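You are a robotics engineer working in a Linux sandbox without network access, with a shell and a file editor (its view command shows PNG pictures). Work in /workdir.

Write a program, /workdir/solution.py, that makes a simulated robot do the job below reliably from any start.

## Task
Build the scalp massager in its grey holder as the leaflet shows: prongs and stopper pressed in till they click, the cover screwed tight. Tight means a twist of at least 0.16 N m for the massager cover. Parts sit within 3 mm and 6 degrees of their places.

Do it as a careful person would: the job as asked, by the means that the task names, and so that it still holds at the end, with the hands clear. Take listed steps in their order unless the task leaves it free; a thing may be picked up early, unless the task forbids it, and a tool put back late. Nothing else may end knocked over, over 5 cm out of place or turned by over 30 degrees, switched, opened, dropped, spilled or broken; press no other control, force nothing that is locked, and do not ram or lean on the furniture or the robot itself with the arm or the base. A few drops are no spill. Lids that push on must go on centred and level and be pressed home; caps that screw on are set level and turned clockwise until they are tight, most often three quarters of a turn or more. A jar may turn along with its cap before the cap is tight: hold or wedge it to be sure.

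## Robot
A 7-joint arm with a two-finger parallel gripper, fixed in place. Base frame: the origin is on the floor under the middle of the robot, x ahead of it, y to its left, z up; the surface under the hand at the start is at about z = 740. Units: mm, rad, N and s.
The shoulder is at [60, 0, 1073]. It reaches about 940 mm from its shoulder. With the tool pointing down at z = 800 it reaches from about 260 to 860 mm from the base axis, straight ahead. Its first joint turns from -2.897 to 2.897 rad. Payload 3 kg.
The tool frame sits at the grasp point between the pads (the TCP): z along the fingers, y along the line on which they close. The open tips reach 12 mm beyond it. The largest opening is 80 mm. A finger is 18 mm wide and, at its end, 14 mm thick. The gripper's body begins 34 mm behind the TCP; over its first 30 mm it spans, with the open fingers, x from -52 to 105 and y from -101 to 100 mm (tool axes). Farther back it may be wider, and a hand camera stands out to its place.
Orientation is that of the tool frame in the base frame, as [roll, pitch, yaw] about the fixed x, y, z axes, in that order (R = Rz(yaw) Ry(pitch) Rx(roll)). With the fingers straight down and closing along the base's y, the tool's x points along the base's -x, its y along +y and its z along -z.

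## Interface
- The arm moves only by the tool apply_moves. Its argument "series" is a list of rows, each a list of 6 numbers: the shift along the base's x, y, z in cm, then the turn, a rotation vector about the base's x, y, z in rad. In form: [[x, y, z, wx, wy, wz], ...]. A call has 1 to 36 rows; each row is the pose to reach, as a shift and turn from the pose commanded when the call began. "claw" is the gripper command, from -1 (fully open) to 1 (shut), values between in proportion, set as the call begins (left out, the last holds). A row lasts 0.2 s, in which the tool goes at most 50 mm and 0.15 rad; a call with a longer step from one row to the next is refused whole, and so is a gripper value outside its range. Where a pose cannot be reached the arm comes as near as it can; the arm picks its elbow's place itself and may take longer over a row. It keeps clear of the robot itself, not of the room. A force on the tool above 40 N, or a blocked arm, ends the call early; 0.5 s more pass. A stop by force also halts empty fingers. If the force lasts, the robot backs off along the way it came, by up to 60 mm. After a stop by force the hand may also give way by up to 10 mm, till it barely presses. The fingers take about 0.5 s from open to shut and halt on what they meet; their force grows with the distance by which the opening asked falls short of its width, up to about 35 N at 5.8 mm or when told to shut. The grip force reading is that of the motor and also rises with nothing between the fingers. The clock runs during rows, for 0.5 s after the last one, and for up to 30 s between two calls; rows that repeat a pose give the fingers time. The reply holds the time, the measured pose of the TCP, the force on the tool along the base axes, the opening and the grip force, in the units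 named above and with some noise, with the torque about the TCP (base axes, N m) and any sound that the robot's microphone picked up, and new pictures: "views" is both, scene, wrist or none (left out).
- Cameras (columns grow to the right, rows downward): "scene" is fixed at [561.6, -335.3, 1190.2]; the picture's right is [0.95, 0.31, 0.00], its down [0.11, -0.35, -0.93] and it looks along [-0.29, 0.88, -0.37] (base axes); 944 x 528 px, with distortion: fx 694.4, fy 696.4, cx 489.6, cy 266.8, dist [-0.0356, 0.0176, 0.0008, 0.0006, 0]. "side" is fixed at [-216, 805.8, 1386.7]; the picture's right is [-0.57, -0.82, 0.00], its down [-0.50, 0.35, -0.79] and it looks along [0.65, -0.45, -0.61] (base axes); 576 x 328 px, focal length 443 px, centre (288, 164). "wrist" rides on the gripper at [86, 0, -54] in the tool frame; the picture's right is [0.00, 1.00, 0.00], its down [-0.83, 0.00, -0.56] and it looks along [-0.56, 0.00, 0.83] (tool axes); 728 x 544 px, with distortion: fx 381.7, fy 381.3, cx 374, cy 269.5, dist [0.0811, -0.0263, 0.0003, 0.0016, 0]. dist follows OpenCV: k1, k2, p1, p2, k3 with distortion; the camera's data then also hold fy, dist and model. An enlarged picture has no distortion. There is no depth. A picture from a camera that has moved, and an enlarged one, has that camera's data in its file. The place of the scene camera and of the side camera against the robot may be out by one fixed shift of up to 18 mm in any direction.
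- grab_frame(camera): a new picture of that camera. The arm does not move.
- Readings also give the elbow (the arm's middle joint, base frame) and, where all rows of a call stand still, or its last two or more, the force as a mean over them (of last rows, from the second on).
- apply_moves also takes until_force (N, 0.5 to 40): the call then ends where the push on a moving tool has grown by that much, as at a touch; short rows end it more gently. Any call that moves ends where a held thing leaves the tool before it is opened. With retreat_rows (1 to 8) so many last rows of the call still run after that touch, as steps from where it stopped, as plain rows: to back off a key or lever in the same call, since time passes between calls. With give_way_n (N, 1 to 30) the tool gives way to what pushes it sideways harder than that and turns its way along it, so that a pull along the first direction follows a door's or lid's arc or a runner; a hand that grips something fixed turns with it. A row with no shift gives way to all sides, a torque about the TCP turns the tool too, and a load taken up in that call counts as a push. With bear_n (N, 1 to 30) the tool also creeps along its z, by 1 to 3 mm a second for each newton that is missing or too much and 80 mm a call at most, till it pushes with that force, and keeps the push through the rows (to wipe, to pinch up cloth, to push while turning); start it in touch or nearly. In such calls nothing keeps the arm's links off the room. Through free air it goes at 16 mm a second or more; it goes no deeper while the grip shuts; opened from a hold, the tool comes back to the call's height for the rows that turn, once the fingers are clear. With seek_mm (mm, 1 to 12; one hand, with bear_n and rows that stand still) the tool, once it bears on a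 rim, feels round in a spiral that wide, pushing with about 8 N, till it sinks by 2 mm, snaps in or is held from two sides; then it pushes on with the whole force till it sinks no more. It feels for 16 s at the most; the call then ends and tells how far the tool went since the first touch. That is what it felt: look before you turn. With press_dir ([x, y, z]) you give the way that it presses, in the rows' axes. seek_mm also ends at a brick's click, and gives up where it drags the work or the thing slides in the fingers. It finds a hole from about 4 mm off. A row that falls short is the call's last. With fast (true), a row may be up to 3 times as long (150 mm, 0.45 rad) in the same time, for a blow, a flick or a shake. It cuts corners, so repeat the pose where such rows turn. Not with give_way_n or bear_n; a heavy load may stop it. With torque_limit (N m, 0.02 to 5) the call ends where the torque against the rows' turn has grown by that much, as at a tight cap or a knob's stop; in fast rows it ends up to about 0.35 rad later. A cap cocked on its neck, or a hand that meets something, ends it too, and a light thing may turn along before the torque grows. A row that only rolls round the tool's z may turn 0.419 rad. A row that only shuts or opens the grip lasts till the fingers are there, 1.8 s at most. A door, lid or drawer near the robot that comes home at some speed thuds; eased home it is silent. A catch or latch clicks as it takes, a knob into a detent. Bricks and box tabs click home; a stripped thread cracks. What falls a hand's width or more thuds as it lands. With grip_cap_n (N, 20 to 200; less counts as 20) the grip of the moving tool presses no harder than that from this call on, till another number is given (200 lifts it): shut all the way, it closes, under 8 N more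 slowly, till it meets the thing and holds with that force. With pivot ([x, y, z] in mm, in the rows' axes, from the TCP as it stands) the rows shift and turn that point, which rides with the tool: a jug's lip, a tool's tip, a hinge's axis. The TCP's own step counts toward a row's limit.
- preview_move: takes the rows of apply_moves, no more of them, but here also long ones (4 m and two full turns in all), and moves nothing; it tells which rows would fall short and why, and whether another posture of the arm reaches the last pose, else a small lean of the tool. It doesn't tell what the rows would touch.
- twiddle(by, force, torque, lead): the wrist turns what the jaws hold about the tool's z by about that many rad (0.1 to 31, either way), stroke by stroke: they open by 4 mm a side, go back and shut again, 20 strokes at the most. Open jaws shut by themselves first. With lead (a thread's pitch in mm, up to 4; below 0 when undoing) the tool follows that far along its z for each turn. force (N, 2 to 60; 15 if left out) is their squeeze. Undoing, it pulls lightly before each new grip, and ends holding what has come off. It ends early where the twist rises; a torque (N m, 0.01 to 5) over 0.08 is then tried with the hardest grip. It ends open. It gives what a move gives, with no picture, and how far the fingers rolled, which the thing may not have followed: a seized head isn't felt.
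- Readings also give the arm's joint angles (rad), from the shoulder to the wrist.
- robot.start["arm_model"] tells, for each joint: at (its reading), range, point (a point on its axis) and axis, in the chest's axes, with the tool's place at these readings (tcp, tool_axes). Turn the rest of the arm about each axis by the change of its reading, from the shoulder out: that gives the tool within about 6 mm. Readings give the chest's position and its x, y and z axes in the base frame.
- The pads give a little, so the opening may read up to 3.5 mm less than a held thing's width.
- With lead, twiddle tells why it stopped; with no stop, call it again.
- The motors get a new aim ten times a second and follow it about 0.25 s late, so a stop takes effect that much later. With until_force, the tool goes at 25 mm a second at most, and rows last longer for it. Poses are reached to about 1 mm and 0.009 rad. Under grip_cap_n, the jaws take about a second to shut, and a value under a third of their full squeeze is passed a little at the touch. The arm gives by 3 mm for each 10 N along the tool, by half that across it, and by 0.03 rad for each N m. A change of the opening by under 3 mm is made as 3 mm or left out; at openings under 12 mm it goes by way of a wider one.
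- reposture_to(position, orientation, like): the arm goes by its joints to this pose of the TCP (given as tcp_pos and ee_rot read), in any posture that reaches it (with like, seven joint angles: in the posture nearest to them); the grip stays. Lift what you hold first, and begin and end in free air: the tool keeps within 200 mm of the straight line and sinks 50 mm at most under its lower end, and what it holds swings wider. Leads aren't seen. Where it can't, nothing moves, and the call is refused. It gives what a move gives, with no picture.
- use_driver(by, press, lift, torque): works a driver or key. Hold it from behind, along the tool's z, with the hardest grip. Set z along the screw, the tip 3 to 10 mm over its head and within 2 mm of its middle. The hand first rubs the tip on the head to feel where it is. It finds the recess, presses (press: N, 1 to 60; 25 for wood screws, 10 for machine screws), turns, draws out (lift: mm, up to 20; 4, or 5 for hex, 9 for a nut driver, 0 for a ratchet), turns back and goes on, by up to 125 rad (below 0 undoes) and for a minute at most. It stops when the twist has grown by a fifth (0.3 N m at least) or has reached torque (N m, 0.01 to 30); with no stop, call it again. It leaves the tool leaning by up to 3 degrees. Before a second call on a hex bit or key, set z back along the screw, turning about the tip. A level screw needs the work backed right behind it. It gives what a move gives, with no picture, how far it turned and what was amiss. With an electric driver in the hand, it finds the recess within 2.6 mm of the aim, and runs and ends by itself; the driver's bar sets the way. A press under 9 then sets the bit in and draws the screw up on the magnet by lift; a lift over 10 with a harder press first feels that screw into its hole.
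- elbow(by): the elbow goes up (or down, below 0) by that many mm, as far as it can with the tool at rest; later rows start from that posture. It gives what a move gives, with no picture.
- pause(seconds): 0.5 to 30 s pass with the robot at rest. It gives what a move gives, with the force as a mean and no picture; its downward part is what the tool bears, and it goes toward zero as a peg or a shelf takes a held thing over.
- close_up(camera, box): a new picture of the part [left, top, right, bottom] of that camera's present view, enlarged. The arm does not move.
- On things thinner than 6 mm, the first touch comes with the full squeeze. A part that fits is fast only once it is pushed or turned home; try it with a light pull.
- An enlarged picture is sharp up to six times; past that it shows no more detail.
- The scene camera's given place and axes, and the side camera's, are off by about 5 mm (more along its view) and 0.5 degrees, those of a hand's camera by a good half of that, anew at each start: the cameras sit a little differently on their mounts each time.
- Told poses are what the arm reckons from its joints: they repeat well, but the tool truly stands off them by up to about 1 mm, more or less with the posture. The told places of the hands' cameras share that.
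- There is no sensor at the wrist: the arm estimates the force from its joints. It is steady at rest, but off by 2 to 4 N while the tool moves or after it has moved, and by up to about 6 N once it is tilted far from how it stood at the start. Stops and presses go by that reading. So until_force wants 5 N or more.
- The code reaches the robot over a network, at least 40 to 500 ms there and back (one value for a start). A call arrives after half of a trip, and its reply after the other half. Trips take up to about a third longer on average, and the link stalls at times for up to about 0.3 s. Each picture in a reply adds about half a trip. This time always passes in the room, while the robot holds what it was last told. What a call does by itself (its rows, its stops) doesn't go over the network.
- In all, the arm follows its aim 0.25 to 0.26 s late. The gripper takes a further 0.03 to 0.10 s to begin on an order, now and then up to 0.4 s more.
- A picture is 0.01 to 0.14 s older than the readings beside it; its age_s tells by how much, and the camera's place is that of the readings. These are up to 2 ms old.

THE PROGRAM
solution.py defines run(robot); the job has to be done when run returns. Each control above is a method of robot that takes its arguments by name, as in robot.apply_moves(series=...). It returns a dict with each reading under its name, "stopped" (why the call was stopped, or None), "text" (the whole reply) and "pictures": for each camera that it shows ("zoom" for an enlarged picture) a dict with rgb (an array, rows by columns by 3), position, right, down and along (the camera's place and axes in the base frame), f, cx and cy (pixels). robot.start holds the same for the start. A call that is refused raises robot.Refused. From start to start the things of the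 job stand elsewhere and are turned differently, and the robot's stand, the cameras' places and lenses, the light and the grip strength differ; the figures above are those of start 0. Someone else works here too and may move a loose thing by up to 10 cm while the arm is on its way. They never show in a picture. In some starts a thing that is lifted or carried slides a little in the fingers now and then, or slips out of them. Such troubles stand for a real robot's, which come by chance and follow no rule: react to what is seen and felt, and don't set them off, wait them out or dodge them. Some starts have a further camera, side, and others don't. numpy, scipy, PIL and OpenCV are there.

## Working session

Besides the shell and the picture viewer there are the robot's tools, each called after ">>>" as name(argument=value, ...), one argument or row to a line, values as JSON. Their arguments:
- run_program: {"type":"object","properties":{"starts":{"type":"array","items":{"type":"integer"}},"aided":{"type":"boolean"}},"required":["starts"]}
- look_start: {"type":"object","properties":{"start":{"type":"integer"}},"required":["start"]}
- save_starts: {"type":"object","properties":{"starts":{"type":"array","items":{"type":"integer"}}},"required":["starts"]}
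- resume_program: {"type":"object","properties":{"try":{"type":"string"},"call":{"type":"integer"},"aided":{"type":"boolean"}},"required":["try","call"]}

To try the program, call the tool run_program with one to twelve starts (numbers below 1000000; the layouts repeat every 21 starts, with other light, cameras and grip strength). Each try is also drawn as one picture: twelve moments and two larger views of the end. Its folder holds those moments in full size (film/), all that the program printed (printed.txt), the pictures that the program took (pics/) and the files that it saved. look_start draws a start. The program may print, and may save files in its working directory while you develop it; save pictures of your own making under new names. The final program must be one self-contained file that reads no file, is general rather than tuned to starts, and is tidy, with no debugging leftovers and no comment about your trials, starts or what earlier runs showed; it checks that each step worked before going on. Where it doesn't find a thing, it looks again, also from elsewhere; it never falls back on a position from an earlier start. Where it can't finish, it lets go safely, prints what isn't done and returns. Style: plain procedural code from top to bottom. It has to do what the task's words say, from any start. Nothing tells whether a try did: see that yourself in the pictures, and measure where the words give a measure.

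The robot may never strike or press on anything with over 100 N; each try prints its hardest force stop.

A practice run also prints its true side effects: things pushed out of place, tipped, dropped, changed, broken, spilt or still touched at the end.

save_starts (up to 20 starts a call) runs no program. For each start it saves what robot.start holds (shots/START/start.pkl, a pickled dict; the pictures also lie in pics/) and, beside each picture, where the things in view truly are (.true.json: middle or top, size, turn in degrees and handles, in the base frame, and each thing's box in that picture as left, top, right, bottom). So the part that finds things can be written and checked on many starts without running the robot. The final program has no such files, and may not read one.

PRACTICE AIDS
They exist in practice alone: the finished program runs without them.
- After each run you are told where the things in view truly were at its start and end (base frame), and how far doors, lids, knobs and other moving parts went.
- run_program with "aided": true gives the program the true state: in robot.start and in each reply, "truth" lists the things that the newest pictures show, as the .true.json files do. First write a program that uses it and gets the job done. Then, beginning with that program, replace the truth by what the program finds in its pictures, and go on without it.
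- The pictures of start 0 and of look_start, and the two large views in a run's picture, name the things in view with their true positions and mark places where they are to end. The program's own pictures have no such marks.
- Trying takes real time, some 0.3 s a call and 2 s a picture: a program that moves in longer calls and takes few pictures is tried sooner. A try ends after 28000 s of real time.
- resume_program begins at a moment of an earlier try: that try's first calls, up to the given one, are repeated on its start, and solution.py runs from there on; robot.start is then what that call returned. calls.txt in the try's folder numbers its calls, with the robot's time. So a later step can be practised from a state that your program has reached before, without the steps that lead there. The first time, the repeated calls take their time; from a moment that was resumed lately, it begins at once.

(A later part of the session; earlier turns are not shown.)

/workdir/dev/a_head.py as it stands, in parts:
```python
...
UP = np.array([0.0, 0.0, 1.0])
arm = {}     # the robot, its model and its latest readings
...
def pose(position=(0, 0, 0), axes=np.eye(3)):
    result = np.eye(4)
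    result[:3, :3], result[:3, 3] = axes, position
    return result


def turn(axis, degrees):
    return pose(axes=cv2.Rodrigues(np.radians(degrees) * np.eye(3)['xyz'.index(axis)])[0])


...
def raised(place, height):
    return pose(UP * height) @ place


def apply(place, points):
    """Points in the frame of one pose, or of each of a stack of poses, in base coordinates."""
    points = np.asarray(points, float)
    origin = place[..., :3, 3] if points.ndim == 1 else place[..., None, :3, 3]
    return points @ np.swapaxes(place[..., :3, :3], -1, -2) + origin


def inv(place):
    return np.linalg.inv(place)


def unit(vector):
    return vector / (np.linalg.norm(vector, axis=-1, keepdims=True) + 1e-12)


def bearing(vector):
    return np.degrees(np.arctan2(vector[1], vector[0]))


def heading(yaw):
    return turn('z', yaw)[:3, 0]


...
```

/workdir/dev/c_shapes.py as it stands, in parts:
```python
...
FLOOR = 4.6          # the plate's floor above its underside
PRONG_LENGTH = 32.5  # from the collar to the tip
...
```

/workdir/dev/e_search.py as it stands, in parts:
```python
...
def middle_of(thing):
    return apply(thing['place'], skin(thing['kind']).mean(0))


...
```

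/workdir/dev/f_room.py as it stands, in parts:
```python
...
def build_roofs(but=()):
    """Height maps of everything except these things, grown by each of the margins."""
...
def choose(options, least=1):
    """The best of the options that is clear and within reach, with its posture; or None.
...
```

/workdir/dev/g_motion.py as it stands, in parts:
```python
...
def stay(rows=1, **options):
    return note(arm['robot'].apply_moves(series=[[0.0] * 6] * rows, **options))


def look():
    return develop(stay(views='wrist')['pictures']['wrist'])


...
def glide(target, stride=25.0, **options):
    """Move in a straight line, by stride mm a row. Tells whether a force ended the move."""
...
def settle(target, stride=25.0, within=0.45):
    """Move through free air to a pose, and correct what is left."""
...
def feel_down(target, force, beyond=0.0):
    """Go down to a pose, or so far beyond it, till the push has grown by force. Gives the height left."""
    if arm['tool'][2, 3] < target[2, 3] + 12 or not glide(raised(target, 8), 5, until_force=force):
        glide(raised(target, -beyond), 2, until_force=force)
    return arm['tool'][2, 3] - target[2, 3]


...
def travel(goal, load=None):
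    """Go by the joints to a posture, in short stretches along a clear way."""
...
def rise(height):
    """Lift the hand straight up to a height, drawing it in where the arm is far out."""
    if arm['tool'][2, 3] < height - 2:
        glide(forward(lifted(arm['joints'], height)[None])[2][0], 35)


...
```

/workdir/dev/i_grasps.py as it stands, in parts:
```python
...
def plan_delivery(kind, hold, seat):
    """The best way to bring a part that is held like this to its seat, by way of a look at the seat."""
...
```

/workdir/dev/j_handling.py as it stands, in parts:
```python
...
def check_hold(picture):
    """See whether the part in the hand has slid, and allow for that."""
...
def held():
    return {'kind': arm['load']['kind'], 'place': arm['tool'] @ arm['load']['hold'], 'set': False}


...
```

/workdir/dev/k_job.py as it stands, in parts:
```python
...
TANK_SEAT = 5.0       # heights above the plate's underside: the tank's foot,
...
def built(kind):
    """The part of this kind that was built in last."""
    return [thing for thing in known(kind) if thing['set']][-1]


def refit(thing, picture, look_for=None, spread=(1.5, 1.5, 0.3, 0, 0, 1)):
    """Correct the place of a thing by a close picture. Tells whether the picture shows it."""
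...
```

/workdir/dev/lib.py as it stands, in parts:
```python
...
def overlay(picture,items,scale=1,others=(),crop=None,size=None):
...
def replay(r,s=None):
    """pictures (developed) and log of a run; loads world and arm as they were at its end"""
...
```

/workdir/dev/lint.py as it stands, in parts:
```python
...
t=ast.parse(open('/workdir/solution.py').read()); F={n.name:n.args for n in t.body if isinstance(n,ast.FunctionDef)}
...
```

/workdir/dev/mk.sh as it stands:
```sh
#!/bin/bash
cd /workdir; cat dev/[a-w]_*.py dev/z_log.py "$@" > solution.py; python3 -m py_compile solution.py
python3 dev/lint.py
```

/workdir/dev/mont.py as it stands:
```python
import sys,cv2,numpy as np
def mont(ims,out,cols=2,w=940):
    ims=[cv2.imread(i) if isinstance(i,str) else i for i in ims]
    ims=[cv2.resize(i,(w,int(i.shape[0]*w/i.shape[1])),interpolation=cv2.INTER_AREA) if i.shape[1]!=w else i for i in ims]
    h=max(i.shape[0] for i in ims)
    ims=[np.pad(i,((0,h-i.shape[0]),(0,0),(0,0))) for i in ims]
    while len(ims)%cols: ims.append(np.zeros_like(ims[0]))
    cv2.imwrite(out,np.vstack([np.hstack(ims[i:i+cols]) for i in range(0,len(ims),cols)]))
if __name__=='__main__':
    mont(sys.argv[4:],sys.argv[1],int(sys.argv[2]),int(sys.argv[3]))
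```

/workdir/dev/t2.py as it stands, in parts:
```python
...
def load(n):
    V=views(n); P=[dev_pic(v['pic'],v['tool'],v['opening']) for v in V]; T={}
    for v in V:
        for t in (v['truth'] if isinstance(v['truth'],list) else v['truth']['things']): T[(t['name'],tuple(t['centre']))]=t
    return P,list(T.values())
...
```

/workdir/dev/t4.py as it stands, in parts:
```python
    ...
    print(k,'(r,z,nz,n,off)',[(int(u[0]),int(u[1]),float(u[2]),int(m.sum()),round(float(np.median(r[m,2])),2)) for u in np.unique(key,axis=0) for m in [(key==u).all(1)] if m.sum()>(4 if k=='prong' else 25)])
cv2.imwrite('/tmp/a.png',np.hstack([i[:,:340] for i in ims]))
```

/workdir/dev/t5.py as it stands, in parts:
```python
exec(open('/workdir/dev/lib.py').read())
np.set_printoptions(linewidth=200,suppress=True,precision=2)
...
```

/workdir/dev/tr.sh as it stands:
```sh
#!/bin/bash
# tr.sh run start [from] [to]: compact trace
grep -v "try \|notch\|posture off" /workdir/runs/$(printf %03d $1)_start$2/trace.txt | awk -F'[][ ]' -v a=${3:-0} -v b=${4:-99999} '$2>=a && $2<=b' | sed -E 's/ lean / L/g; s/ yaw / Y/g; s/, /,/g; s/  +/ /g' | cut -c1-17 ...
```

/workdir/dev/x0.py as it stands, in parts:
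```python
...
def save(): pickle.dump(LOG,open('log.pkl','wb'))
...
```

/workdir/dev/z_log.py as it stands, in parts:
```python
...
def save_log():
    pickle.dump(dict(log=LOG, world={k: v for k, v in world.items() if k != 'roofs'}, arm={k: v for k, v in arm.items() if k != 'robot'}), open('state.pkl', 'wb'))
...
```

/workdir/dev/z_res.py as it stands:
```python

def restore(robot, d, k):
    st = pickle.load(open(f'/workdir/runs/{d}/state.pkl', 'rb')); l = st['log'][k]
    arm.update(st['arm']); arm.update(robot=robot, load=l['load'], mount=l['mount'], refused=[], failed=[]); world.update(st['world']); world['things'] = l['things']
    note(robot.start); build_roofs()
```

```bash
cd /workdir && dev/tr.sh 30 0 | awk '/fetch tank/{f=1} f' | grep -v "reached" | head -50; echo; dev/tr.sh 30 6 | awk '/fetch tank/{f=1} f' | grep -v "reached" | head -44
```

```text
[280 p50] fetch tank [414.3,594.7,739.8] L0.0 Y-0.0 0 5 43
[283 p51] hover tank [414.3,594.7,739.8] L0.0 Y-0.0 -> [414.2,594.7,739.9] L0.0 Y0.0 0.97
[288 p51] grip 21.8
[291 p52] refit heads [416.4,446.4,784.3] L0.0 Y135.5 -> [416.8,446.4,784.1] L0.0 Y135.4 1.0
[297 p52] lowered tank [0. 0. 0.] left 7.1
[302 p52] lowered tank [1.6 0. 0. ] left 9.1
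[307 p52] lowered tank [0.8 1.4 0. ] left 15.1
[312 p52] lowered tank [-0.8 1.4 0. ] left 14.9
[317 p52] lowered tank [-1.6 0. 0. ] left 7.6
[323 p52] lowered tank [-0.8 -1.4 0. ] left 6.7
[329 p52] lowered tank [ 0.8 -1.4 0. ] left 6.5
[330 p52] TROUBLE place_tank the tank does not go into its place
[335 p52] parked [288.9,572.7,740.0] L0.0 Y-60.0 left 0.2
[339 p53] fetch tank [289.5,572.9,740.0] L0.0 Y-60.0 0 5 43
[342 p54] hover tank [289.5,572.9,740.0] L0.0 Y-60.0 -> [290.1,572.8,739.9] L0.0 Y-60.0 0.97
[349 p54] grip 21.5
[352 p55] refit heads [416.8,446.4,784.1] L0.0 Y135.4 -> [417.4,445.4,784.0] L0.0 Y136.0 0.99
[358 p55] lowered tank [0. 0. 0.] left 2.0
[363 p56] refit tank [417.4,445.0,791.0] L0.4 Y-89.0 -> [415.1,449.4,787.6] L2.8 Y-89.0 0.85
[363 p56] TROUBLE place_tank the tank does not sit in its place
[367 p57] fetch tank [415.1,449.4,787.6] L2.8 Y-89.0 0 5 43
[370 p58] hover tank [415.1,449.4,787.6] L2.8 Y-89.0 -> [416.3,447.4,788.3] L2.8 Y-89.0 0.91
[377 p58] grip 21.2
[380 p59] refit heads [417.4,445.4,784.0] L0.0 Y136.0 -> [417.6,446.2,783.8] L0.0 Y135.9 1.0
[386 p59] lowered tank [0. 0. 0.] left 6.6
[391 p59] lowered tank [1.6 0. 0. ] left 15.8
[396 p59] lowered tank [0.8 1.4 0. ] left 15.7
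[400 p59] lowered tank [-0.8 1.4 0. ] left 7.8
[405 p59] lowered tank [-1.6 0. 0. ] left 6.7
[411 p59] lowered tank [-0.8 -1.4 0. ] left 8.2
[415 p59] lowered tank [ 0.8 -1.4 0. ] left 7.7
[416 p59] TROUBLE place_tank the tank does not go into its place
[421 p59] parked [288.9,572.7,740.0] L0.0 Y-60.0 left 0.2
[425 p60] fetch tank [288.7,573.1,740.0] L0.0 Y-60.0 0 5 43
[428 p61] hover tank [288.7,573.1,740.0] L0.0 Y-60.0 -> [288.4,573.4,739.8] L0.0 Y-60.0 0.97
[435 p61] grip 22.0
[438 p62] refit heads [417.6,446.2,783.8] L0.0 Y135.9 -> [417.9,446.0,783.7] L0.0 Y135.9 1.0
[444 p62] lowered tank [0. 0. 0.] left 0.0
[449 p63] refit tank [418.2,446.4,788.7] L0.2 Y-74.3 -> [417.8,446.7,789.1] L1.3 Y-74.5 0.83
[451 p64] fetch cover [565.9,388.2,739.6] L0.0 Y0.0 0 5 65
[454 p65] hover cover [565.9,388.2,739.6] L0.0 Y0.0 -> [566.0,388.0,739.9] L0.0 Y0.0 0.85
[461 p65] grip 42.9
[466 p66] refit tank [417.8,446.7,789.1] L0.0 Y-74.5 -> [418.7,445.3,789.3] L0.0 Y-74.4 1.0
[472 p66] lowered cover [0. 0. 0.] left 0.1
[477 p67] refit cover [417.9,445.3,795.3] L0.2 Y16.2 -> [417.8,446.0,795.2] L0.3 Y16.0 0.93
[483 p67] twiddle None [415.5 445.6 857.1] 1.583
[484 p67] twiddle the twist at the wrist rose to the torque asked for [415.8 445.1 854.8] 0.606
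[487 p68] refit cover [417.8,446.0,795.2] L0.0 Y16.0 -> [417.4,445.2,788.8] L0.0 Y16.0 0.92
[489 p69] fetch stopper [411.6,258.2,779.4] L0.0 Y-0.0 0 2 43
[492 p70] hover stopper [411.6,258.2,779.4] L0.0 Y-0.0 -> [411.7,258.0,779.3] L0.0 Y0.0 0.78

[381 p69] fetch tank [250.7,806.0,739.8] L0.0 Y0.0 15 5 43
[385 p70] hover tank [250.7,806.0,739.8] L0.0 Y0.0 -> [248.9,805.9,739.9] L0.0 Y0.0 0.88
[391 p70] grip 21.8
[394 p70] STOP the held thing left the tool; the commanded pose is now the measured o [-0. -0. 0.] op 0.0
[394 p70] TROUBLE place_tank the arm was stopped on its way: the held thing left the tool
[398 p71] fetch tank [338.3,703.9,739.8] L0.0 Y-0.0 0 5 43
[401 p72] hover tank [338.3,703.9,739.8] L0.0 Y-0.0 -> [338.3,704.5,740.1] L0.0 Y0.0 0.99
[408 p72] grip 22.0
[411 p73] refit heads [419.8,587.4,784.4] L0.0 Y134.4 -> [419.6,587.5,784.4] L0.0 Y135.4 1.0
[417 p73] lowered tank [0. 0. 0.] left 7.6
[423 p73] lowered tank [1.6 0. 0. ] left 9.8
[428 p73] lowered tank [0.8 1.4 0. ] left 15.3
[433 p73] lowered tank [-0.8 1.4 0. ] left 15.6
[439 p73] lowered tank [-1.6 0. 0. ] left 7.7
[445 p73] lowered tank [-0.8 -1.4 0. ] left 7.9
[450 p73] lowered tank [ 0.8 -1.4 0. ] left 16.7
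[451 p73] TROUBLE place_tank the tank does not go into its place
[456 p73] parked [237.6,627.5,740.0] L0.0 Y-60.0 left 1.3
[460 p74] fetch tank [237.7,628.4,740.0] L0.0 Y-60.0 0 5 43
[463 p75] hover tank [237.7,628.4,740.0] L0.0 Y-60.0 -> [238.7,627.4,740.3] L0.0 Y-60.0 0.99
[470 p75] grip 21.4
[473 p76] refit heads [419.6,587.5,784.4] L0.0 Y135.4 -> [419.2,586.1,784.4] L0.0 Y134.7 1.0
[477 p76] lowered tank [0. 0. 0.] left 0.1
[482 p77] refit tank [419.3,586.8,789.4] L0.1 Y-60.3 -> [418.9,587.6,789.1] L0.7 Y-60.0 0.82
[484 p78] fetch cover [494.9,464.0,740.1] L0.0 Y0.0 0 5 65
[487 p79] hover cover [494.9,464.0,740.1] L0.0 Y0.0 -> [494.2,463.9,740.2] L0.0 Y0.0 0.76
[494 p79] grip 43.2
[499 p80] refit tank [418.9,587.6,789.1] L0.0 Y-60.0 -> [420.0,587.2,789.3] L0.0 Y-60.0 0.97
[505 p80] lowered cover [0. 0. 0.] left -0.3
[510 p81] refit cover [418.7,587.0,795.6] L0.3 Y14.7 -> [419.2,587.4,794.7] L0.1 Y14.8 0.84
[516 p81] twiddle None [418.7 587.1 856.5] 1.457
[517 p81] twiddle the twist at the wrist rose to the torque asked for [417.6 587. 855. ] 0.576
[520 p82] refit cover [419.2,587.4,794.7] L0.0 Y14.8 -> [418.5,587.6,788.7] L0.0 Y14.8 0.81
[522 p83] fetch stopper [419.3,381.9,780.0] L0.0 Y0.0 0 3 43
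[526 p84] hover stopper [419.3,381.9,780.0] L0.0 Y0.0 -> [417.9,381.2,780.4] L0.0 Y0.0 0.73
[531 p84] grip 19.4
[535 p85] refit tank mouth [420.0,587.2,789.3] L0.0 Y-60.0 -> [417.8,587.7,788.8] L0.0 Y-60.0 0.91
[541 p85] lowered stopper [0. 0. 0.] left 0.9
[546 p86] refit stopper [418.2,588.0,862.7] L0.1 Y-15.3 -> [418.2,588.8,862.8] L1.2 Y-15.3 0.87
[550 p86] SOUND ['heard: snap']
[550 p86] pressed 22 left -2.1
```

```bash
cd /workdir && cat > /tmp/v.py <<'E'
exec(open('/workdir/dev/lib.py').read())
ims=[]
for s,ks in ((0,(52,55,62)),(6,(73,76,80))):
  P=replay(30,s)
  for k in ks:
    p=P[k]; l=p['log']; arm['mount']=l['mount']
    ims.append(overlay(p,[(l['load']['kind'],l['tool']@l['load']['hold'])],scale=0.7))
cv2.imwrite('/tmp/a.png',np.vstack([np.hstack(ims[:3]),np.hstack(ims[3:])]))
E
python3 /tmp/v.py
```

```text
(no output)
```

View /tmp/a.png

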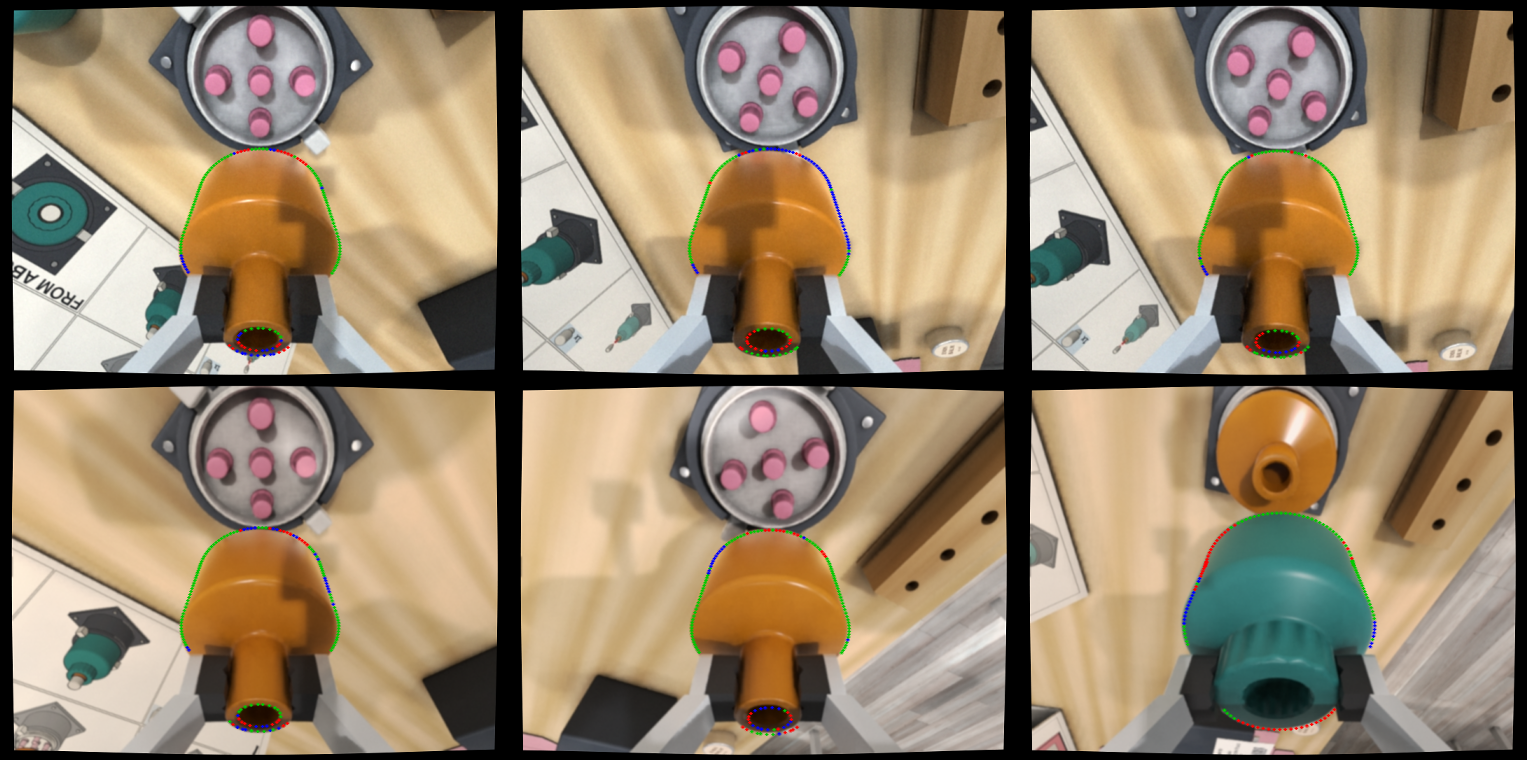

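```bash
cd /workdir && cat > dev/z_x1.py <<'E'

def run(robot):
    restore(robot, '030_start0', 52)
    plate = built('plate'); picture = look(); refit(plate, picture, 'heads')
    seat = raised(plate['place'], TANK_SEAT)
    build_roofs()
    plan = plan_delivery('tank', arm['load']['hold'], seat)
    tool = seat @ turn('z', plan['yaw']) @ inv(arm['load']['hold'])
    settle(raised(tool, 42), within=2); settle(raised(tool, 26), 10)
    def st(tag):
        r = stay(2); print(tag, (arm['tool'] - tool)[:3, 3].round(1), np.round(r['ft_force'], 1), np.round(r['ft_torque'], 2))
    st('top')
    print(glide(raised(tool, 8), 5, until_force=6)); st('8')
    print(glide(raised(tool, -4), 2, until_force=6)); st('end'); look()
    glide(raised(tool, 26), 5); settle(raised(tool, 26), 10)
    for h in (20, 16, 13, 10, 8, 6, 4, 2, 0):
        glide(raised(tool, h), 2, until_force=16); st(h)
    look()
    save_log()
E
dev/mk.sh dev/z_x1.py; python3 - <<'E'
import pickle
st=pickle.load(open('/workdir/runs/030_start0/state.pkl','rb')); print(st['log'][52]['call'])
E
```

```text
undefined restore run
291
```

>>> resume_program(
  try="030_start0",
  call=291,
)

```text
start 0: the program crashed; ended at 529 s after 0 calls; force stops 0; side effects: ap tank is still touched; picture: runs/031_start0/film.png
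truly, at the start (base frame, mm): prong plate middle [197.0, 477.0, 747.0], turned -25.0 degrees; oil tank middle [415.0, 595.0, 776.0], turned -129.0 degrees; roller prong middle [481.0, 244.0, 746.0], turned -164.0 degrees; roller prong middle [245.0, 628.0, 746.0], turned -127.0 degrees; roller prong middle [302.0, 525.0, 746.0], turned 178.0 degrees; roller prong middle [434.0, 380.0, 750.0], turned -23.0 degrees; roller prong middle [511.0, 472.0, 746.0], turned -23.0 degrees; massager cover middle [566.0, 388.0, 774.0], turned 173.0 degrees; filler stopper middle [412.0, 258.0, 783.0], turned 132.0 degrees; prong block middle [355.0, 321.0, 760.0], turned -48.0 degrees
truly, at the end (base frame, mm): prong plate middle [417.0, 447.0, 791.0], turned -45.0 degrees; oil tank middle [416.0, 503.0, 868.0], turned 142.0 degrees; roller prong middle [417.0, 447.0, 781.0], turned -29.0 degrees; roller prong middle [417.0, 424.0, 781.0], turned -63.0 degrees; roller prong middle [394.0, 446.0, 781.0], turned 164.0 degrees; roller prong middle [440.0, 447.0, 781.0], turned 18.0 degrees; roller prong middle [417.0, 470.0, 781.0], turned -101.0 degrees; massager cover middle [566.0, 388.0, 774.0], turned 173.0 degrees; filler stopper middle [412.0, 258.0, 783.0], turned 132.0 degrees; prong block middle [355.0, 321.0, 760.0], turned -48.0 degrees; massager leaflet middle [561.0, 702.0, 873.0], turned -53.0 degrees; address label middle [98.0, 699.0, 815.0], turned -45.0 degrees; label feeder middle [128.0, 729.0, 777.0], turned -45.0 degrees
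truly, parts that move: pink mailer right inner wall turns from 90 (shut) to 0 (open) degrees: 0 at the start, 0 to 0 on the way, 0 at the end; pink mailer right wall top turns from 90 (shut) to 0 (open) degrees: 0 at the start, 0 to 0 on the way, 0 at the end; pink mailer right outer wall turns from 90 (shut) to 0 (open) degrees: -0 at the start, -0 to -0 on the way, -0 at the end
Traceback (most recent call last):
  File "solution.py", line 1821, in run
    restore(robot, '030_start0', 52)
    ^^^^^^^
NameError: name 'restore' is not defined
```

```bash
cd /workdir && dev/mk.sh dev/z_res.py dev/z_x1.py
```

```text
(no output)
```

>>> resume_program(
  try="030_start0",
  call=291,
)

```text
start 0: the program ran to its end; ended at 569 s after 31 calls; force stops 0; side effects: ap tank is still touched; picture: runs/032_start0/film.png
truly, at the start (base frame, mm): prong plate middle [197.0, 477.0, 747.0], turned -25.0 degrees; oil tank middle [415.0, 595.0, 776.0], turned -129.0 degrees; roller prong middle [481.0, 244.0, 746.0], turned -164.0 degrees; roller prong middle [245.0, 628.0, 746.0], turned -127.0 degrees; roller prong middle [302.0, 525.0, 746.0], turned 178.0 degrees; roller prong middle [434.0, 380.0, 750.0], turned -23.0 degrees; roller prong middle [511.0, 472.0, 746.0], turned -23.0 degrees; massager cover middle [566.0, 388.0, 774.0], turned 173.0 degrees; filler stopper middle [412.0, 258.0, 783.0], turned 132.0 degrees; prong block middle [355.0, 321.0, 760.0], turned -48.0 degrees
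truly, at the end (base frame, mm): prong plate middle [418.0, 446.0, 792.0], turned -44.0 degrees; oil tank middle [418.0, 447.0, 832.0], turned 140.0 degrees; roller prong middle [418.0, 446.0, 781.0], turned -29.0 degrees; roller prong middle [418.0, 423.0, 781.0], turned -62.0 degrees; roller prong middle [395.0, 446.0, 781.0], turned 165.0 degrees; roller prong middle [441.0, 447.0, 781.0], turned 18.0 degrees; roller prong middle [417.0, 469.0, 781.0], turned -101.0 degrees; massager cover middle [566.0, 388.0, 774.0], turned 173.0 degrees; filler stopper middle [412.0, 258.0, 783.0], turned 132.0 degrees; prong block middle [355.0, 321.0, 760.0], turned -48.0 degrees; massager leaflet middle [561.0, 702.0, 873.0], turned -53.0 degrees; address label middle [98.0, 699.0, 815.0], turned -45.0 degrees; label feeder middle [128.0, 729.0, 777.0], turned -45.0 degrees
top [-0.2 -0.2 26.2] [-1.2  1.1  0.6] [-0.03 -0.4   0.03]
False
8 [ 0.5 -0.   7.5] [-1.5  3.3 -1.4] [-0.2  -0.36  0.  ]
True
end [0.6 0.2 7.3] [-2.   2.9 -1.7] [-0.17 -0.35  0.03]
20 [-0.1 -0.2 20.3] [-1.7  2.6 -1.7] [-0.01 -0.37  0.09]
16 [-0.1 -0.1 16.1] [-1.5  1.8 -0.9] [-0.02 -0.32  0.21]
13 [ 0.1 -0.2 12.3] [-2.1  1.8 -0.5] [ 0.06 -0.31  0.16]
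10 [-0.2  0.3 10.6] [-2.4  2.2 -1.1] [-0.14 -0.36  0.02]
8 [-0.   0.3  7.9] [-2.3  2.7 -1.5] [-0.2  -0.46  0.  ]
6 [ 0.1 -0.   7. ] [-2.5  1.2  2.2] [-0.14 -0.33  0.  ]
4 [0.1 0.1 7.1] [-3.9  0.7  6.9] [ 0.04 -0.41  0.07]
2 [-0.1  0.2  7. ] [-7.6 -3.6 17.7] [ 0.14 -0.48  0.1 ]
0 [ 0.1 -0.5  6.3] [-4.4 -1.6  4.2] [-0.2  -0.3   0.12]
```

```bash
cd /workdir && cat > dev/z_x1.py <<'E'

def run(robot):
    restore(robot, '030_start0', 52)
    from PIL import Image
    sc = robot.grab_frame(camera='scene')['pictures']['scene']
    eye = np.array(sc['position']); print(eye.round())
    rise(1000)
    at = np.array([430., 250., 1060.])
    way = unit(eye - at); yaw = bearing(way)
    opts = []
    for tilt in (80, 70):
      for roll in range(0, 360, 30):
        z = heading(yaw) * np.sin(np.radians(tilt)) - UP * np.cos(np.radians(tilt))
        x = unit(np.cross(z, UP)); tool = pose(at, np.c_[x, np.cross(z, x), z]) @ turn('z', roll)
        opts.append({'route': [tool], 'opening': 22, 'cost': (80 - tilt) / 5})
    build_roofs(); plan = choose(opts); travel(plan['joints'], arm['load'])
    c = apply(arm['tool'], (0, 0, 55)); d = c - eye
    u = sc['cx'] + sc['f'] * (d @ sc['right']) / (d @ sc['along']); v = sc['cy'] + sc['f'] * (d @ sc['down']) / (d @ sc['along'])
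    r = robot.close_up(camera='scene', box=[int(u - 70), int(v - 70), int(u + 70), int(v + 70)])
    Image.fromarray(r['pictures']['zoom']['rgb']).save('under.png')
E
dev/mk.sh dev/z_res.py dev/z_x1.py
```

```text
undefined Image run
```

>>> resume_program(
  try="030_start0",
  call=291,
)

```text
start 0: the program ran to its end; ended at 534 s after 4 calls; force stops 0; side effects: ap tank is still touched; picture: runs/033_start0/film.png
truly, at the start (base frame, mm): prong plate middle [197.0, 477.0, 747.0], turned -25.0 degrees; oil tank middle [415.0, 595.0, 776.0], turned -129.0 degrees; roller prong middle [481.0, 244.0, 746.0], turned -164.0 degrees; roller prong middle [245.0, 628.0, 746.0], turned -127.0 degrees; roller prong middle [302.0, 525.0, 746.0], turned 178.0 degrees; roller prong middle [434.0, 380.0, 750.0], turned -23.0 degrees; roller prong middle [511.0, 472.0, 746.0], turned -23.0 degrees; massager cover middle [566.0, 388.0, 774.0], turned 173.0 degrees; filler stopper middle [412.0, 258.0, 783.0], turned 132.0 degrees; prong block middle [355.0, 321.0, 760.0], turned -48.0 degrees
truly, at the end (base frame, mm): prong plate middle [417.0, 447.0, 791.0], turned -45.0 degrees; oil tank middle [437.0, 224.0, 1056.0], turned -176.0 degrees; roller prong middle [417.0, 447.0, 781.0], turned -29.0 degrees; roller prong middle [417.0, 424.0, 781.0], turned -63.0 degrees; roller prong middle [394.0, 446.0, 781.0], turned 164.0 degrees; roller prong middle [440.0, 447.0, 781.0], turned 18.0 degrees; roller prong middle [417.0, 470.0, 781.0], turned -101.0 degrees; massager cover middle [566.0, 388.0, 774.0], turned 173.0 degrees; filler stopper middle [412.0, 258.0, 783.0], turned 132.0 degrees; prong block middle [355.0, 321.0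, 760.0], turned -48.0 degrees
[ 562. -335. 1190.]
```

View /workdir/runs/033_start0/under.png

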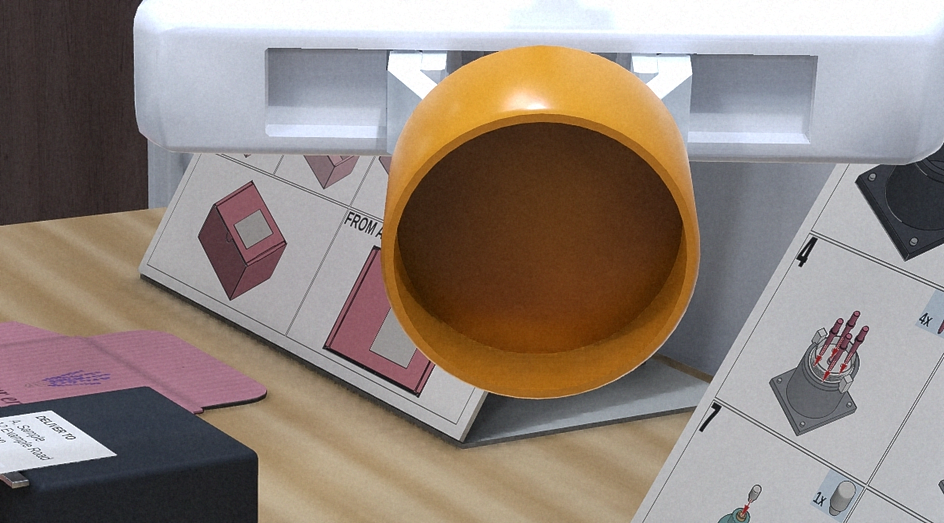

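```bash
cd /workdir && cat > dev/z_x1.py <<'E'

def run(robot):
    restore(robot, '030_start0', 52)
    plate = built('plate'); picture = look(); refit(plate, picture, 'heads')
    print([t for t in arm['truth'] if 'tank' in str(t)])
    seat = raised(plate['place'], TANK_SEAT)
    build_roofs()
    plan = plan_delivery('tank', arm['load']['hold'], seat)
    tool = seat @ turn('z', plan['yaw']) @ inv(arm['load']['hold'])
    print('seat', seat[:3, 3].round(1), 'tool x', tool[:3, 0].round(2))
    def tr():
        stay(views='both'); return {t['name'][-5:]: t.get('middle') for t in arm['truth'] if t['name'][-5:] in (' tank', 'plate')}
    settle(raised(tool, 42), within=2)
    for a in [(0, 0), (-.8, 0), (0, -.8), (-.8, -.8), (-1.6, -.8), (-.8, -1.6), (.8, 0), (0, .8), (-.8,.8)]:
        aim = pose((*a, 0)) @ tool
        settle(raised(aim, 26), 10); settle(raised(aim, 12), 3, 0.3)
        glide(raised(aim, -2), 1, until_force=5)
        print(a, (arm['tool'] - tool)[:3, 3].round(1), tr()); look()
        glide(raised(aim, 26), 5)
    save_log()
E
dev/mk.sh dev/z_res.py dev/z_x1.py
```

```text
(no output)
```

>>> resume_program(
  try="030_start0",
  call=291,
  aided=true,
)

```text
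start 0: the program ran to its end; ended at 661 s after 88 calls; force stops 0; side effects: ap tank is still touched; picture: runs/034_start0/film.png
truly, at the start (base frame, mm): prong plate middle [197.0, 477.0, 747.0], turned -25.0 degrees; oil tank middle [415.0, 595.0, 776.0], turned -129.0 degrees; roller prong middle [481.0, 244.0, 746.0], turned -164.0 degrees; roller prong middle [245.0, 628.0, 746.0], turned -127.0 degrees; roller prong middle [302.0, 525.0, 746.0], turned 178.0 degrees; roller prong middle [434.0, 380.0, 750.0], turned -23.0 degrees; roller prong middle [511.0, 472.0, 746.0], turned -23.0 degrees; massager cover middle [566.0, 388.0, 774.0], turned 173.0 degrees; filler stopper middle [412.0, 258.0, 783.0], turned 132.0 degrees; prong block middle [355.0, 321.0, 760.0], turned -48.0 degrees
truly, at the end (base frame, mm): prong plate middle [417.0, 446.0, 791.0], turned -45.0 degrees; oil tank middle [417.0, 447.0, 852.0], turned 138.0 degrees; roller prong middle [417.0, 446.0, 781.0], turned -29.0 degrees; roller prong middle [418.0, 423.0, 781.0], turned -63.0 degrees; roller prong middle [394.0, 446.0, 781.0], turned 164.0 degrees; roller prong middle [441.0, 446.0, 781.0], turned 18.0 degrees; roller prong middle [417.0, 469.0, 781.0], turned -101.0 degrees; massager cover middle [566.0, 388.0, 774.0], turned 173.0 degrees; filler stopper middle [412.0, 258.0, 783.0], turned 132.0 degrees; prong block middle [355.0, 321.0, 760.0], turned -48.0 degrees; massager leaflet middle [561.0, 702.0, 873.0], turned -53.0 degrees; address label middle [98.0, 699.0, 815.0], turned -45.0 degrees; label feeder middle [128.0, 729.0, 777.0], turned -45.0 degrees
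[{'name': 'oil tank', 'centre': [416.0, 503.0, 868.0], 'size': [68.0, 68.0, 72.0], 'yaw': 142.0, 'tilt': 0, 'foot_top_z': [831.0, 904.0]}]
seat [417.  446.2 789.1] tool x [ 0.01 -1.    0.  ]
(0, 0) [-0.3  0.1 -0.4] {'plate': None, ' tank': None}
(-0.8, 0) [-0.8  0.2 -0.4] {'plate': None, ' tank': None}
(0, -0.8) [ 0.5 -0.7  7.4] {'plate': None, ' tank': None}
(-0.8, -0.8) [-1.1 -1.   2.6] {'plate': None, ' tank': None}
(-1.6, -0.8) [-1.7 -0.9  2.4] {'plate': None, ' tank': None}
(-0.8, -1.6) [-0.3 -1.  -0.5] {'plate': None, ' tank': None}
(0.8, 0) [ 0.5 -0.6  2.5] {'plate': None, ' tank': None}
(0, 0.8) [-0.   0.7  2.3] {'plate': None, ' tank': None}
(-0.8, 0.8) [-0.6  0.6  2.5] {'plate': None, ' tank': None}
```

```bash
cd /workdir && for k in plate tank cover stopper; do echo $k; for d in runs/02[1-9]_* runs/030_*; do [ -f $d/trace.txt ] && grep -q "lowered $k" $d/trace.txt && echo -n "$(basename $d | sed 's/_start/:/'): $(grep "lowered $k" $d/trace.txt | awk '{print $NF}' | tr '\n' ' ') | "; done; echo; done; echo prong;  for d in runs/02[5]_* runs/030_*; do echo -n "$(basename $d | sed 's/_start/:/'): $(grep "lowered prong" $d/trace.txt | awk '{print $NF}' | tr '\n' ' ') | "; done; echo; grep -h "refit tank \[" runs/025_*/trace.txt runs/030_*/trace.txt | sed -E 's/ lean / L/g; s/ yaw / Y/g; s/, /,/g; s/  +/ /g'; grep -h -A3 "lowered plate" runs/025_*/trace.txt runs/030_*/trace.txt | grep "refit plate" | sed -E 's/ lean / L/g; s/ yaw / Y/g; s/, /,/g; s/  +/ /g'
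```

```text
plate
021:2: -0.1  | 021:7: 0.3  | 021:8: -0.6  | 025:10: -0.2  | 025:11: -0.4  | 025:2: 0.1  | 025:3: -0.5  | 025:8: -0.8  | 029:17: -0.1  | 029:6: -0.0  | 030:0: -0.3  | 030:1: -0.6  | 030:12: 0.0  | 030:17: -0.6  | 030:6: 0.1  | 030:8: -0.8  | 
tank
021:7: 18.5 18.6 9.3 6.9 7.8 17.9 18.4 20.2 20.0 18.5 3.6 10.1 8.4 19.6 17.6 17.7 16.8 3.8 1.6  | 025:10: -0.4  | 025:11: 2.1  | 025:2: 0.2  | 025:3: 6.4 6.1 6.7 6.6 6.4 -1.5  | 030:0: 7.1 9.1 15.1 14.9 7.6 6.7 6.5 2.0 6.6 15.8 15.7 7.8 6.7 8.2 7.7 0.0  | 030:1: 2.2  | 030:17: -0.0  | 030:6: 7.6 9.8 15.3 15.6 7.7 7.9 16.7 0.1  | 
cover
021:7: 0.6  | 025:10: -0.5  | 025:11: -0.8  | 025:2: -0.4  | 025:3: 1.2  | 030:0: 0.1  | 030:1: 0.5  | 030:17: -0.1  | 030:6: -0.3  | 
stopper
021:7: 5.2 4.9 5.0 4.9 4.8 4.8 4.7 -0.7  | 025:10: 0.5  | 025:11: 0.6  | 025:2: 0.3  | 025:3: 0.8  | 030:0: -0.7  | 030:1: 0.1  | 030:17: 0.7  | 030:6: 0.9  | 
prong
025:10: -0.5 -0.7 0.7 0.3 -0.6  | 025:11: -0.4 0.0 0.0 -0.2 0.0  | 025:2: 0.2 -0.7 0.1 -0.1 0.7  | 025:3: 0.6 -0.2 -0.4 0.1 -0.6  | 025:4:  | 025:8: 0.2 0.7 0.1  | 030:0: 0.4 2.8 0.2 0.4 0.5  | 030:1: -0.7 0.3 0.7 -0.4 -0.3  | 030:12: 16.6 16.6 16.4 16.4 16.3 10.0 9.5 10.3 8.1 10.7 9.6 8.4 10.3 0.5  | 030:17: -1.0 -0.8 -0.1 -0.1 0.5  | 030:6: -0.9 0.1 0.2 0.8 -0.2  | 030:8: -0.2  | 
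[345 p57] refit tank [453.1,551.5,788.8] L0.2 Y-150.2 -> [453.0,552.4,788.8] L1.2 Y-150.1 0.8
[362 p60] refit tank [453.0,552.4,788.8] L0.0 Y-150.1 -> [453.1,551.5,788.6] L0.0 Y-150.2 0.85
[325 p53] refit tank [709.5,-29.0,791.5] L0.1 Y-15.0 -> [709.6,-27.7,788.2] L1.2 Y-14.9 0.81
[342 p56] refit tank [709.6,-27.7,788.2] L0.0 Y-14.9 -> [710.0,-29.0,788.2] L0.0 Y-14.9 0.98
[337 p55] refit tank [230.5,660.4,789.2] L0.1 Y-74.4 -> [230.0,660.9,788.8] L1.0 Y-74.4 0.82
[354 p58] refit tank [230.0,660.9,788.8] L0.0 Y-74.4 -> [230.3,660.0,788.8] L0.0 Y-74.4 0.84
[432 p65] refit tank [346.2,588.1,787.5] L0.3 Y29.6 -> [346.9,588.3,787.9] L1.3 Y29.5 0.9
[447 p68] refit tank [346.9,588.3,787.9] L0.0 Y29.5 -> [345.6,587.4,788.1] L0.0 Y29.6 0.93
[363 p56] refit tank [417.4,445.0,791.0] L0.4 Y-89.0 -> [415.1,449.4,787.6] L2.8 Y-89.0 0.85
[449 p63] refit tank [418.2,446.4,788.7] L0.2 Y-74.3 -> [417.8,446.7,789.1] L1.3 Y-74.5 0.83
[466 p66] refit tank [417.8,446.7,789.1] L0.0 Y-74.5 -> [418.7,445.3,789.3] L0.0 Y-74.4 1.0
[388 p63] refit tank [813.3,-31.5,791.3] L0.2 Y-14.4 -> [812.3,-31.1,788.6] L1.2 Y-14.5 0.83
[404 p66] refit tank [812.3,-31.1,788.6] L0.0 Y-14.5 -> [811.6,-30.9,788.8] L0.0 Y-14.5 0.96
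[492 p85] refit tank [560.4,446.9,788.8] L0.1 Y-28.8 -> [560.7,448.1,788.6] L1.1 Y-28.7 0.8
[525 p90] refit tank [560.7,448.1,788.6] L0.0 Y-28.7 -> [561.1,447.2,788.6] L0.0 Y-28.8 0.94
[482 p77] refit tank [419.3,586.8,789.4] L0.1 Y-60.3 -> [418.9,587.6,789.1] L0.7 Y-60.0 0.82
[499 p80] refit tank [418.9,587.6,789.1] L0.0 Y-60.0 -> [420.0,587.2,789.3] L0.0 Y-60.0 0.97
[59 p16] refit plate [453.6,551.4,783.8] L0.2 Y-44.8 -> [452.6,550.7,784.0] L0.2 Y-44.4 0.94
[79 p18] refit plate [709.5,-28.8,783.5] L0.1 Y90.4 -> [709.2,-28.9,783.7] L0.1 Y90.3 0.96
[54 p15] refit plate [229.9,659.9,784.3] L0.2 Y0.0 -> [229.5,659.7,784.2] L0.0 Y-0.2 0.94
[57 p15] refit plate [346.7,586.7,783.4] L0.2 Y135.0 -> [346.9,586.6,783.5] L0.3 Y134.8 0.94
[57 p15] refit plate [380.2,510.7,783.1] L0.2 Y0.1 -> [380.2,510.9,783.7] L0.2 Y0.2 0.95
[70 p18] refit plate [416.7,445.3,783.9] L0.2 Y134.8 -> [416.9,445.2,784.0] L0.4 Y135.2 0.95
[99 p21] refit plate [811.4,-30.2,783.1] L0.4 Y89.9 -> [811.5,-30.0,783.6] L0.3 Y90.1 0.95
[106 p23] refit plate [579.7,509.5,783.8] L0.2 Y179.8 -> [579.5,509.4,784.1] L0.0 Y179.6 0.95
[107 p28] refit plate [559.5,447.0,783.3] L0.2 Y-45.1 -> [559.5,447.3,783.6] L0.5 Y-45.8 0.95
[82 p25] refit plate [419.1,586.8,784.0] L0.1 Y135.0 -> [419.4,586.7,784.3] L0.4 Y135.0 0.91
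[93 p21] refit plate [380.5,510.8,783.6] L0.4 Y0.5 -> [381.2,509.7,785.9] L2.6 Y3.0 0.94
```

```bash
cd /workdir && dev/tr.sh 30 12 105 330 | grep -v "reached\|grip\|held" | head -52; cat > /tmp/v.py <<'E'
exec(open('/workdir/dev/lib.py').read())
ims=[]
for s,ks in ((0,(22,27)),(12,(27,))):
  P=replay(30,s)
  for k in ks:
    p=P[k]; l=p['log']; arm['mount']=l['mount']
    ims.append(overlay(p,[(l['load']['kind'],l['tool']@l['load']['hold'])],crop=2.0,size=400))
    p=P[k-1]
    ims.append(overlay(p,[(l['load']['kind'],p['tool']@l['load']['hold'])],crop=2.0,size=400))
cv2.imwrite('/tmp/a.png',np.vstack([np.hstack(ims[1::2]),np.hstack(ims[0::2])]))
E
python3 /tmp/v.py
```

```text
[106 p23] refit plate [579.7,509.5,783.8] L0.2 Y179.8 -> [579.5,509.4,784.1] L0.0 Y179.6 0.95
[108 p24] fetch prong [779.9,428.3,747.0] L83.1 Y-124.7 (-1,24) 3 25
[112 p25] hover prong [779.9,428.3,747.0] L83.1 Y-124.7 -> [780.5,428.2,747.0] L83.1 Y-124.5 1.0
[122 p26] REFUSED it found no way there; nothing moved [779.4,425.0,829.5] L156.3 Y-124.3 -> [631.0,456.0,874.5] L121.1 Y134.2 [ 0.49 1.09 0.04 1.1 0.26 0.6 -0.66] [0.42 
[125 p27] in hand [625.3,462.2,870.4] L0.1 Y134.8 -> [625.1,462.0,878.4] L3.2 Y134.8 0.58
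[125 p27] refit plate [579.5,509.4,784.1] L0.0 Y179.6 -> [578.8,510.1,784.2] L0.0 Y179.5 0.97
[130 p27] lowered prong [0. 0. 0.] left 16.6
[135 p27] lowered prong [-2.1 2.1 0. ] left 16.6
[140 p27] lowered prong [ 2.1 -2.1 -0. ] left 16.4
[145 p27] lowered prong [-4.2 4.3 0. ] left 16.4
[150 p27] lowered prong [ 4.2 -4.3 -0. ] left 16.3
[151 p27] TROUBLE place_prong the prong does not go into its place
[159 p27] parked [388.8,394.9,746.9] L83.0 Y-120.0 left 1.2
[164 p28] fetch prong [388.9,394.6,746.9] L83.0 Y-120.0 (1,38) 5 25
[168 p29] hover prong [388.9,394.6,746.9] L83.0 Y-120.0 -> [392.3,401.3,747.0] L83.1 Y-121.1 0.97
[178 p31] in hand [557.8,489.2,870.4] L0.1 Y44.4 -> [557.2,489.8,870.6] L0.2 Y44.4 0.89
[178 p31] refit plate [578.8,510.1,784.2] L0.0 Y179.5 -> [579.1,508.7,784.1] L0.0 Y-180.0 0.08
[182 p31] lowered prong [0. 0. 0.] left 10.0
[187 p31] lowered prong [-2.1 -2.1 0. ] left 9.5
[191 p31] lowered prong [ 2.1 2.1 -0. ] left 10.3
[197 p31] lowered prong [-4.2 -4.2 0. ] left 8.1
[202 p31] lowered prong [ 4.2 4.2 -0. ] left 10.7
[203 p31] TROUBLE place_prong the prong does not go into its place
[210 p31] parked [385.9,397.8,746.9] L83.0 Y-150.0 left -0.5
[215 p32] fetch prong [386.2,397.8,746.9] L83.0 Y-150.0 (1,38) 5 25
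[219 p33] hover prong [386.2,397.8,746.9] L83.0 Y-150.0 -> [385.6,398.2,747.0] L83.1 Y-150.0 0.94
[229 p35] in hand [563.9,484.2,869.9] L0.2 Y59.5 -> [563.4,484.5,869.8] L0.3 Y59.5 0.94
[229 p35] refit plate [578.8,510.1,784.2] L0.0 Y179.5 -> [581.7,513.6,784.4] L0.0 Y175.5 0.07
[235 p35] lowered prong [0. 0. 0.] left 9.6
[241 p35] lowered prong [-1.5 -2.6 0. ] left 8.4
[246 p35] lowered prong [ 1.5 2.6 -0. ] left 10.3
[252 p35] lowered prong [-3. -5.2 0. ] left 0.5
[258 p36] refit plate [578.8,510.1,784.2] L0.0 Y179.5 -> [579.8,514.2,784.2] L0.0 Y177.7 0.14
[258 p36] refit head [578.8,510.1,788.8] L0.0 Y179.5 -> [577.2,510.1,788.4] L2.2 Y179.4 0.28
[258 p36] TROUBLE place_prong the prong is not where it was put
[308 p57] TROUBLE place_prong not to be seen: prong
```

View /tmp/a.png

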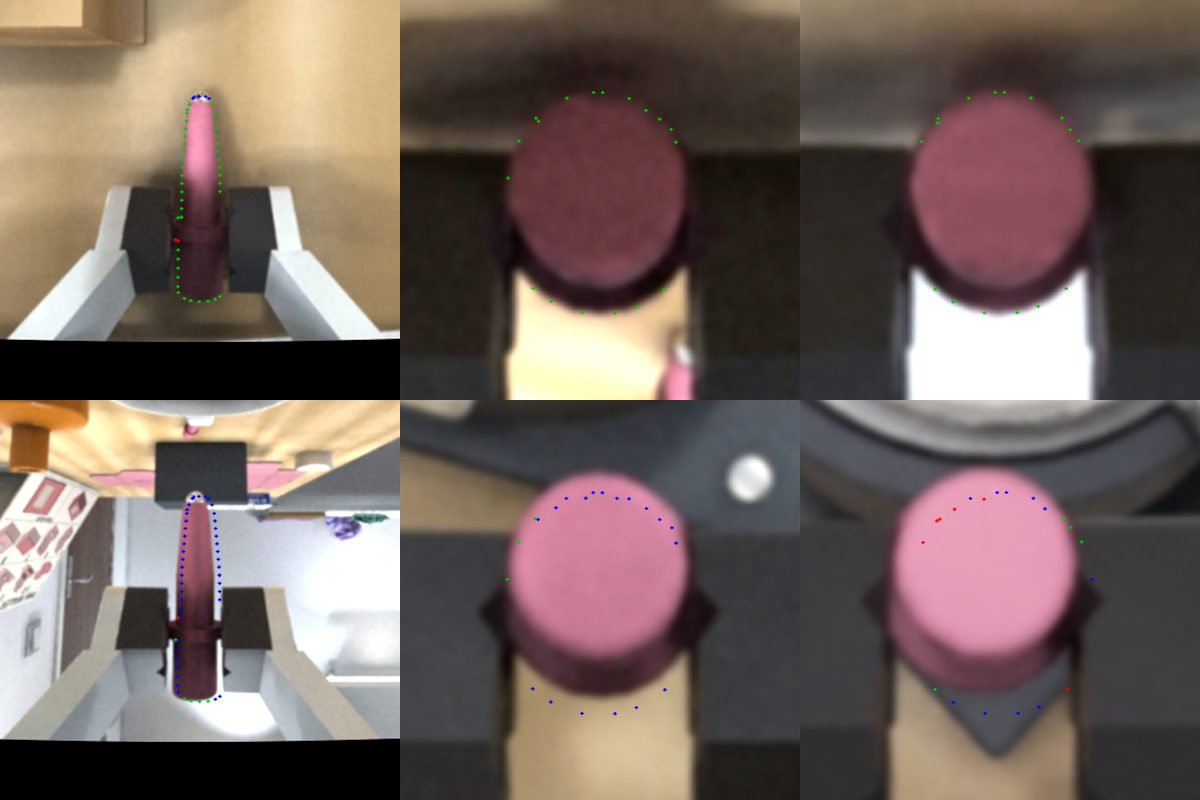

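```bash
cd /workdir && cat > dev/z_x1.py <<'E'

def run(robot):
    restore(robot, '030_start12', 27)
    def tr(tag):
        stay(views='both')
        print(tag, arm['tool'][:3, 3].round(1), [(t['name'][-5:], t['centre'], t['yaw'], t['tilt']) for t in arm['truth'] if t['name'][-5:] in ('prong', 'plate') and t['centre'][2] > 760])
    part = held(); print('believed', middle_of(part).round(1), apply(part['place'], (0, 0, -8)).round(1), arm['tool'][:3, :3].round(2).tolist()); tr('start')
    plate = built('plate'); seat = plate['place'] @ pose((0, 0, FLOOR + PRONG_LENGTH - 9))
    build_roofs(); plan = plan_delivery('prong', arm['load']['hold'], seat)
    picture = look(); check_hold(picture); refit(plate, picture)
    tool = plate['place'] @ pose((0, 0, FLOOR + PRONG_LENGTH - 9)) @ turn('z', plan['yaw']) @ inv(arm['load']['hold'])
    settle(raised(tool, 58), within=2); tr('58')
    settle(raised(tool, 20), 10); tr('20'); look()
    print(feel_down(tool, 6)); tr('down'); look()
    save_log()
E
dev/mk.sh dev/z_res.py dev/z_x1.py
```

```text
(no output)
```

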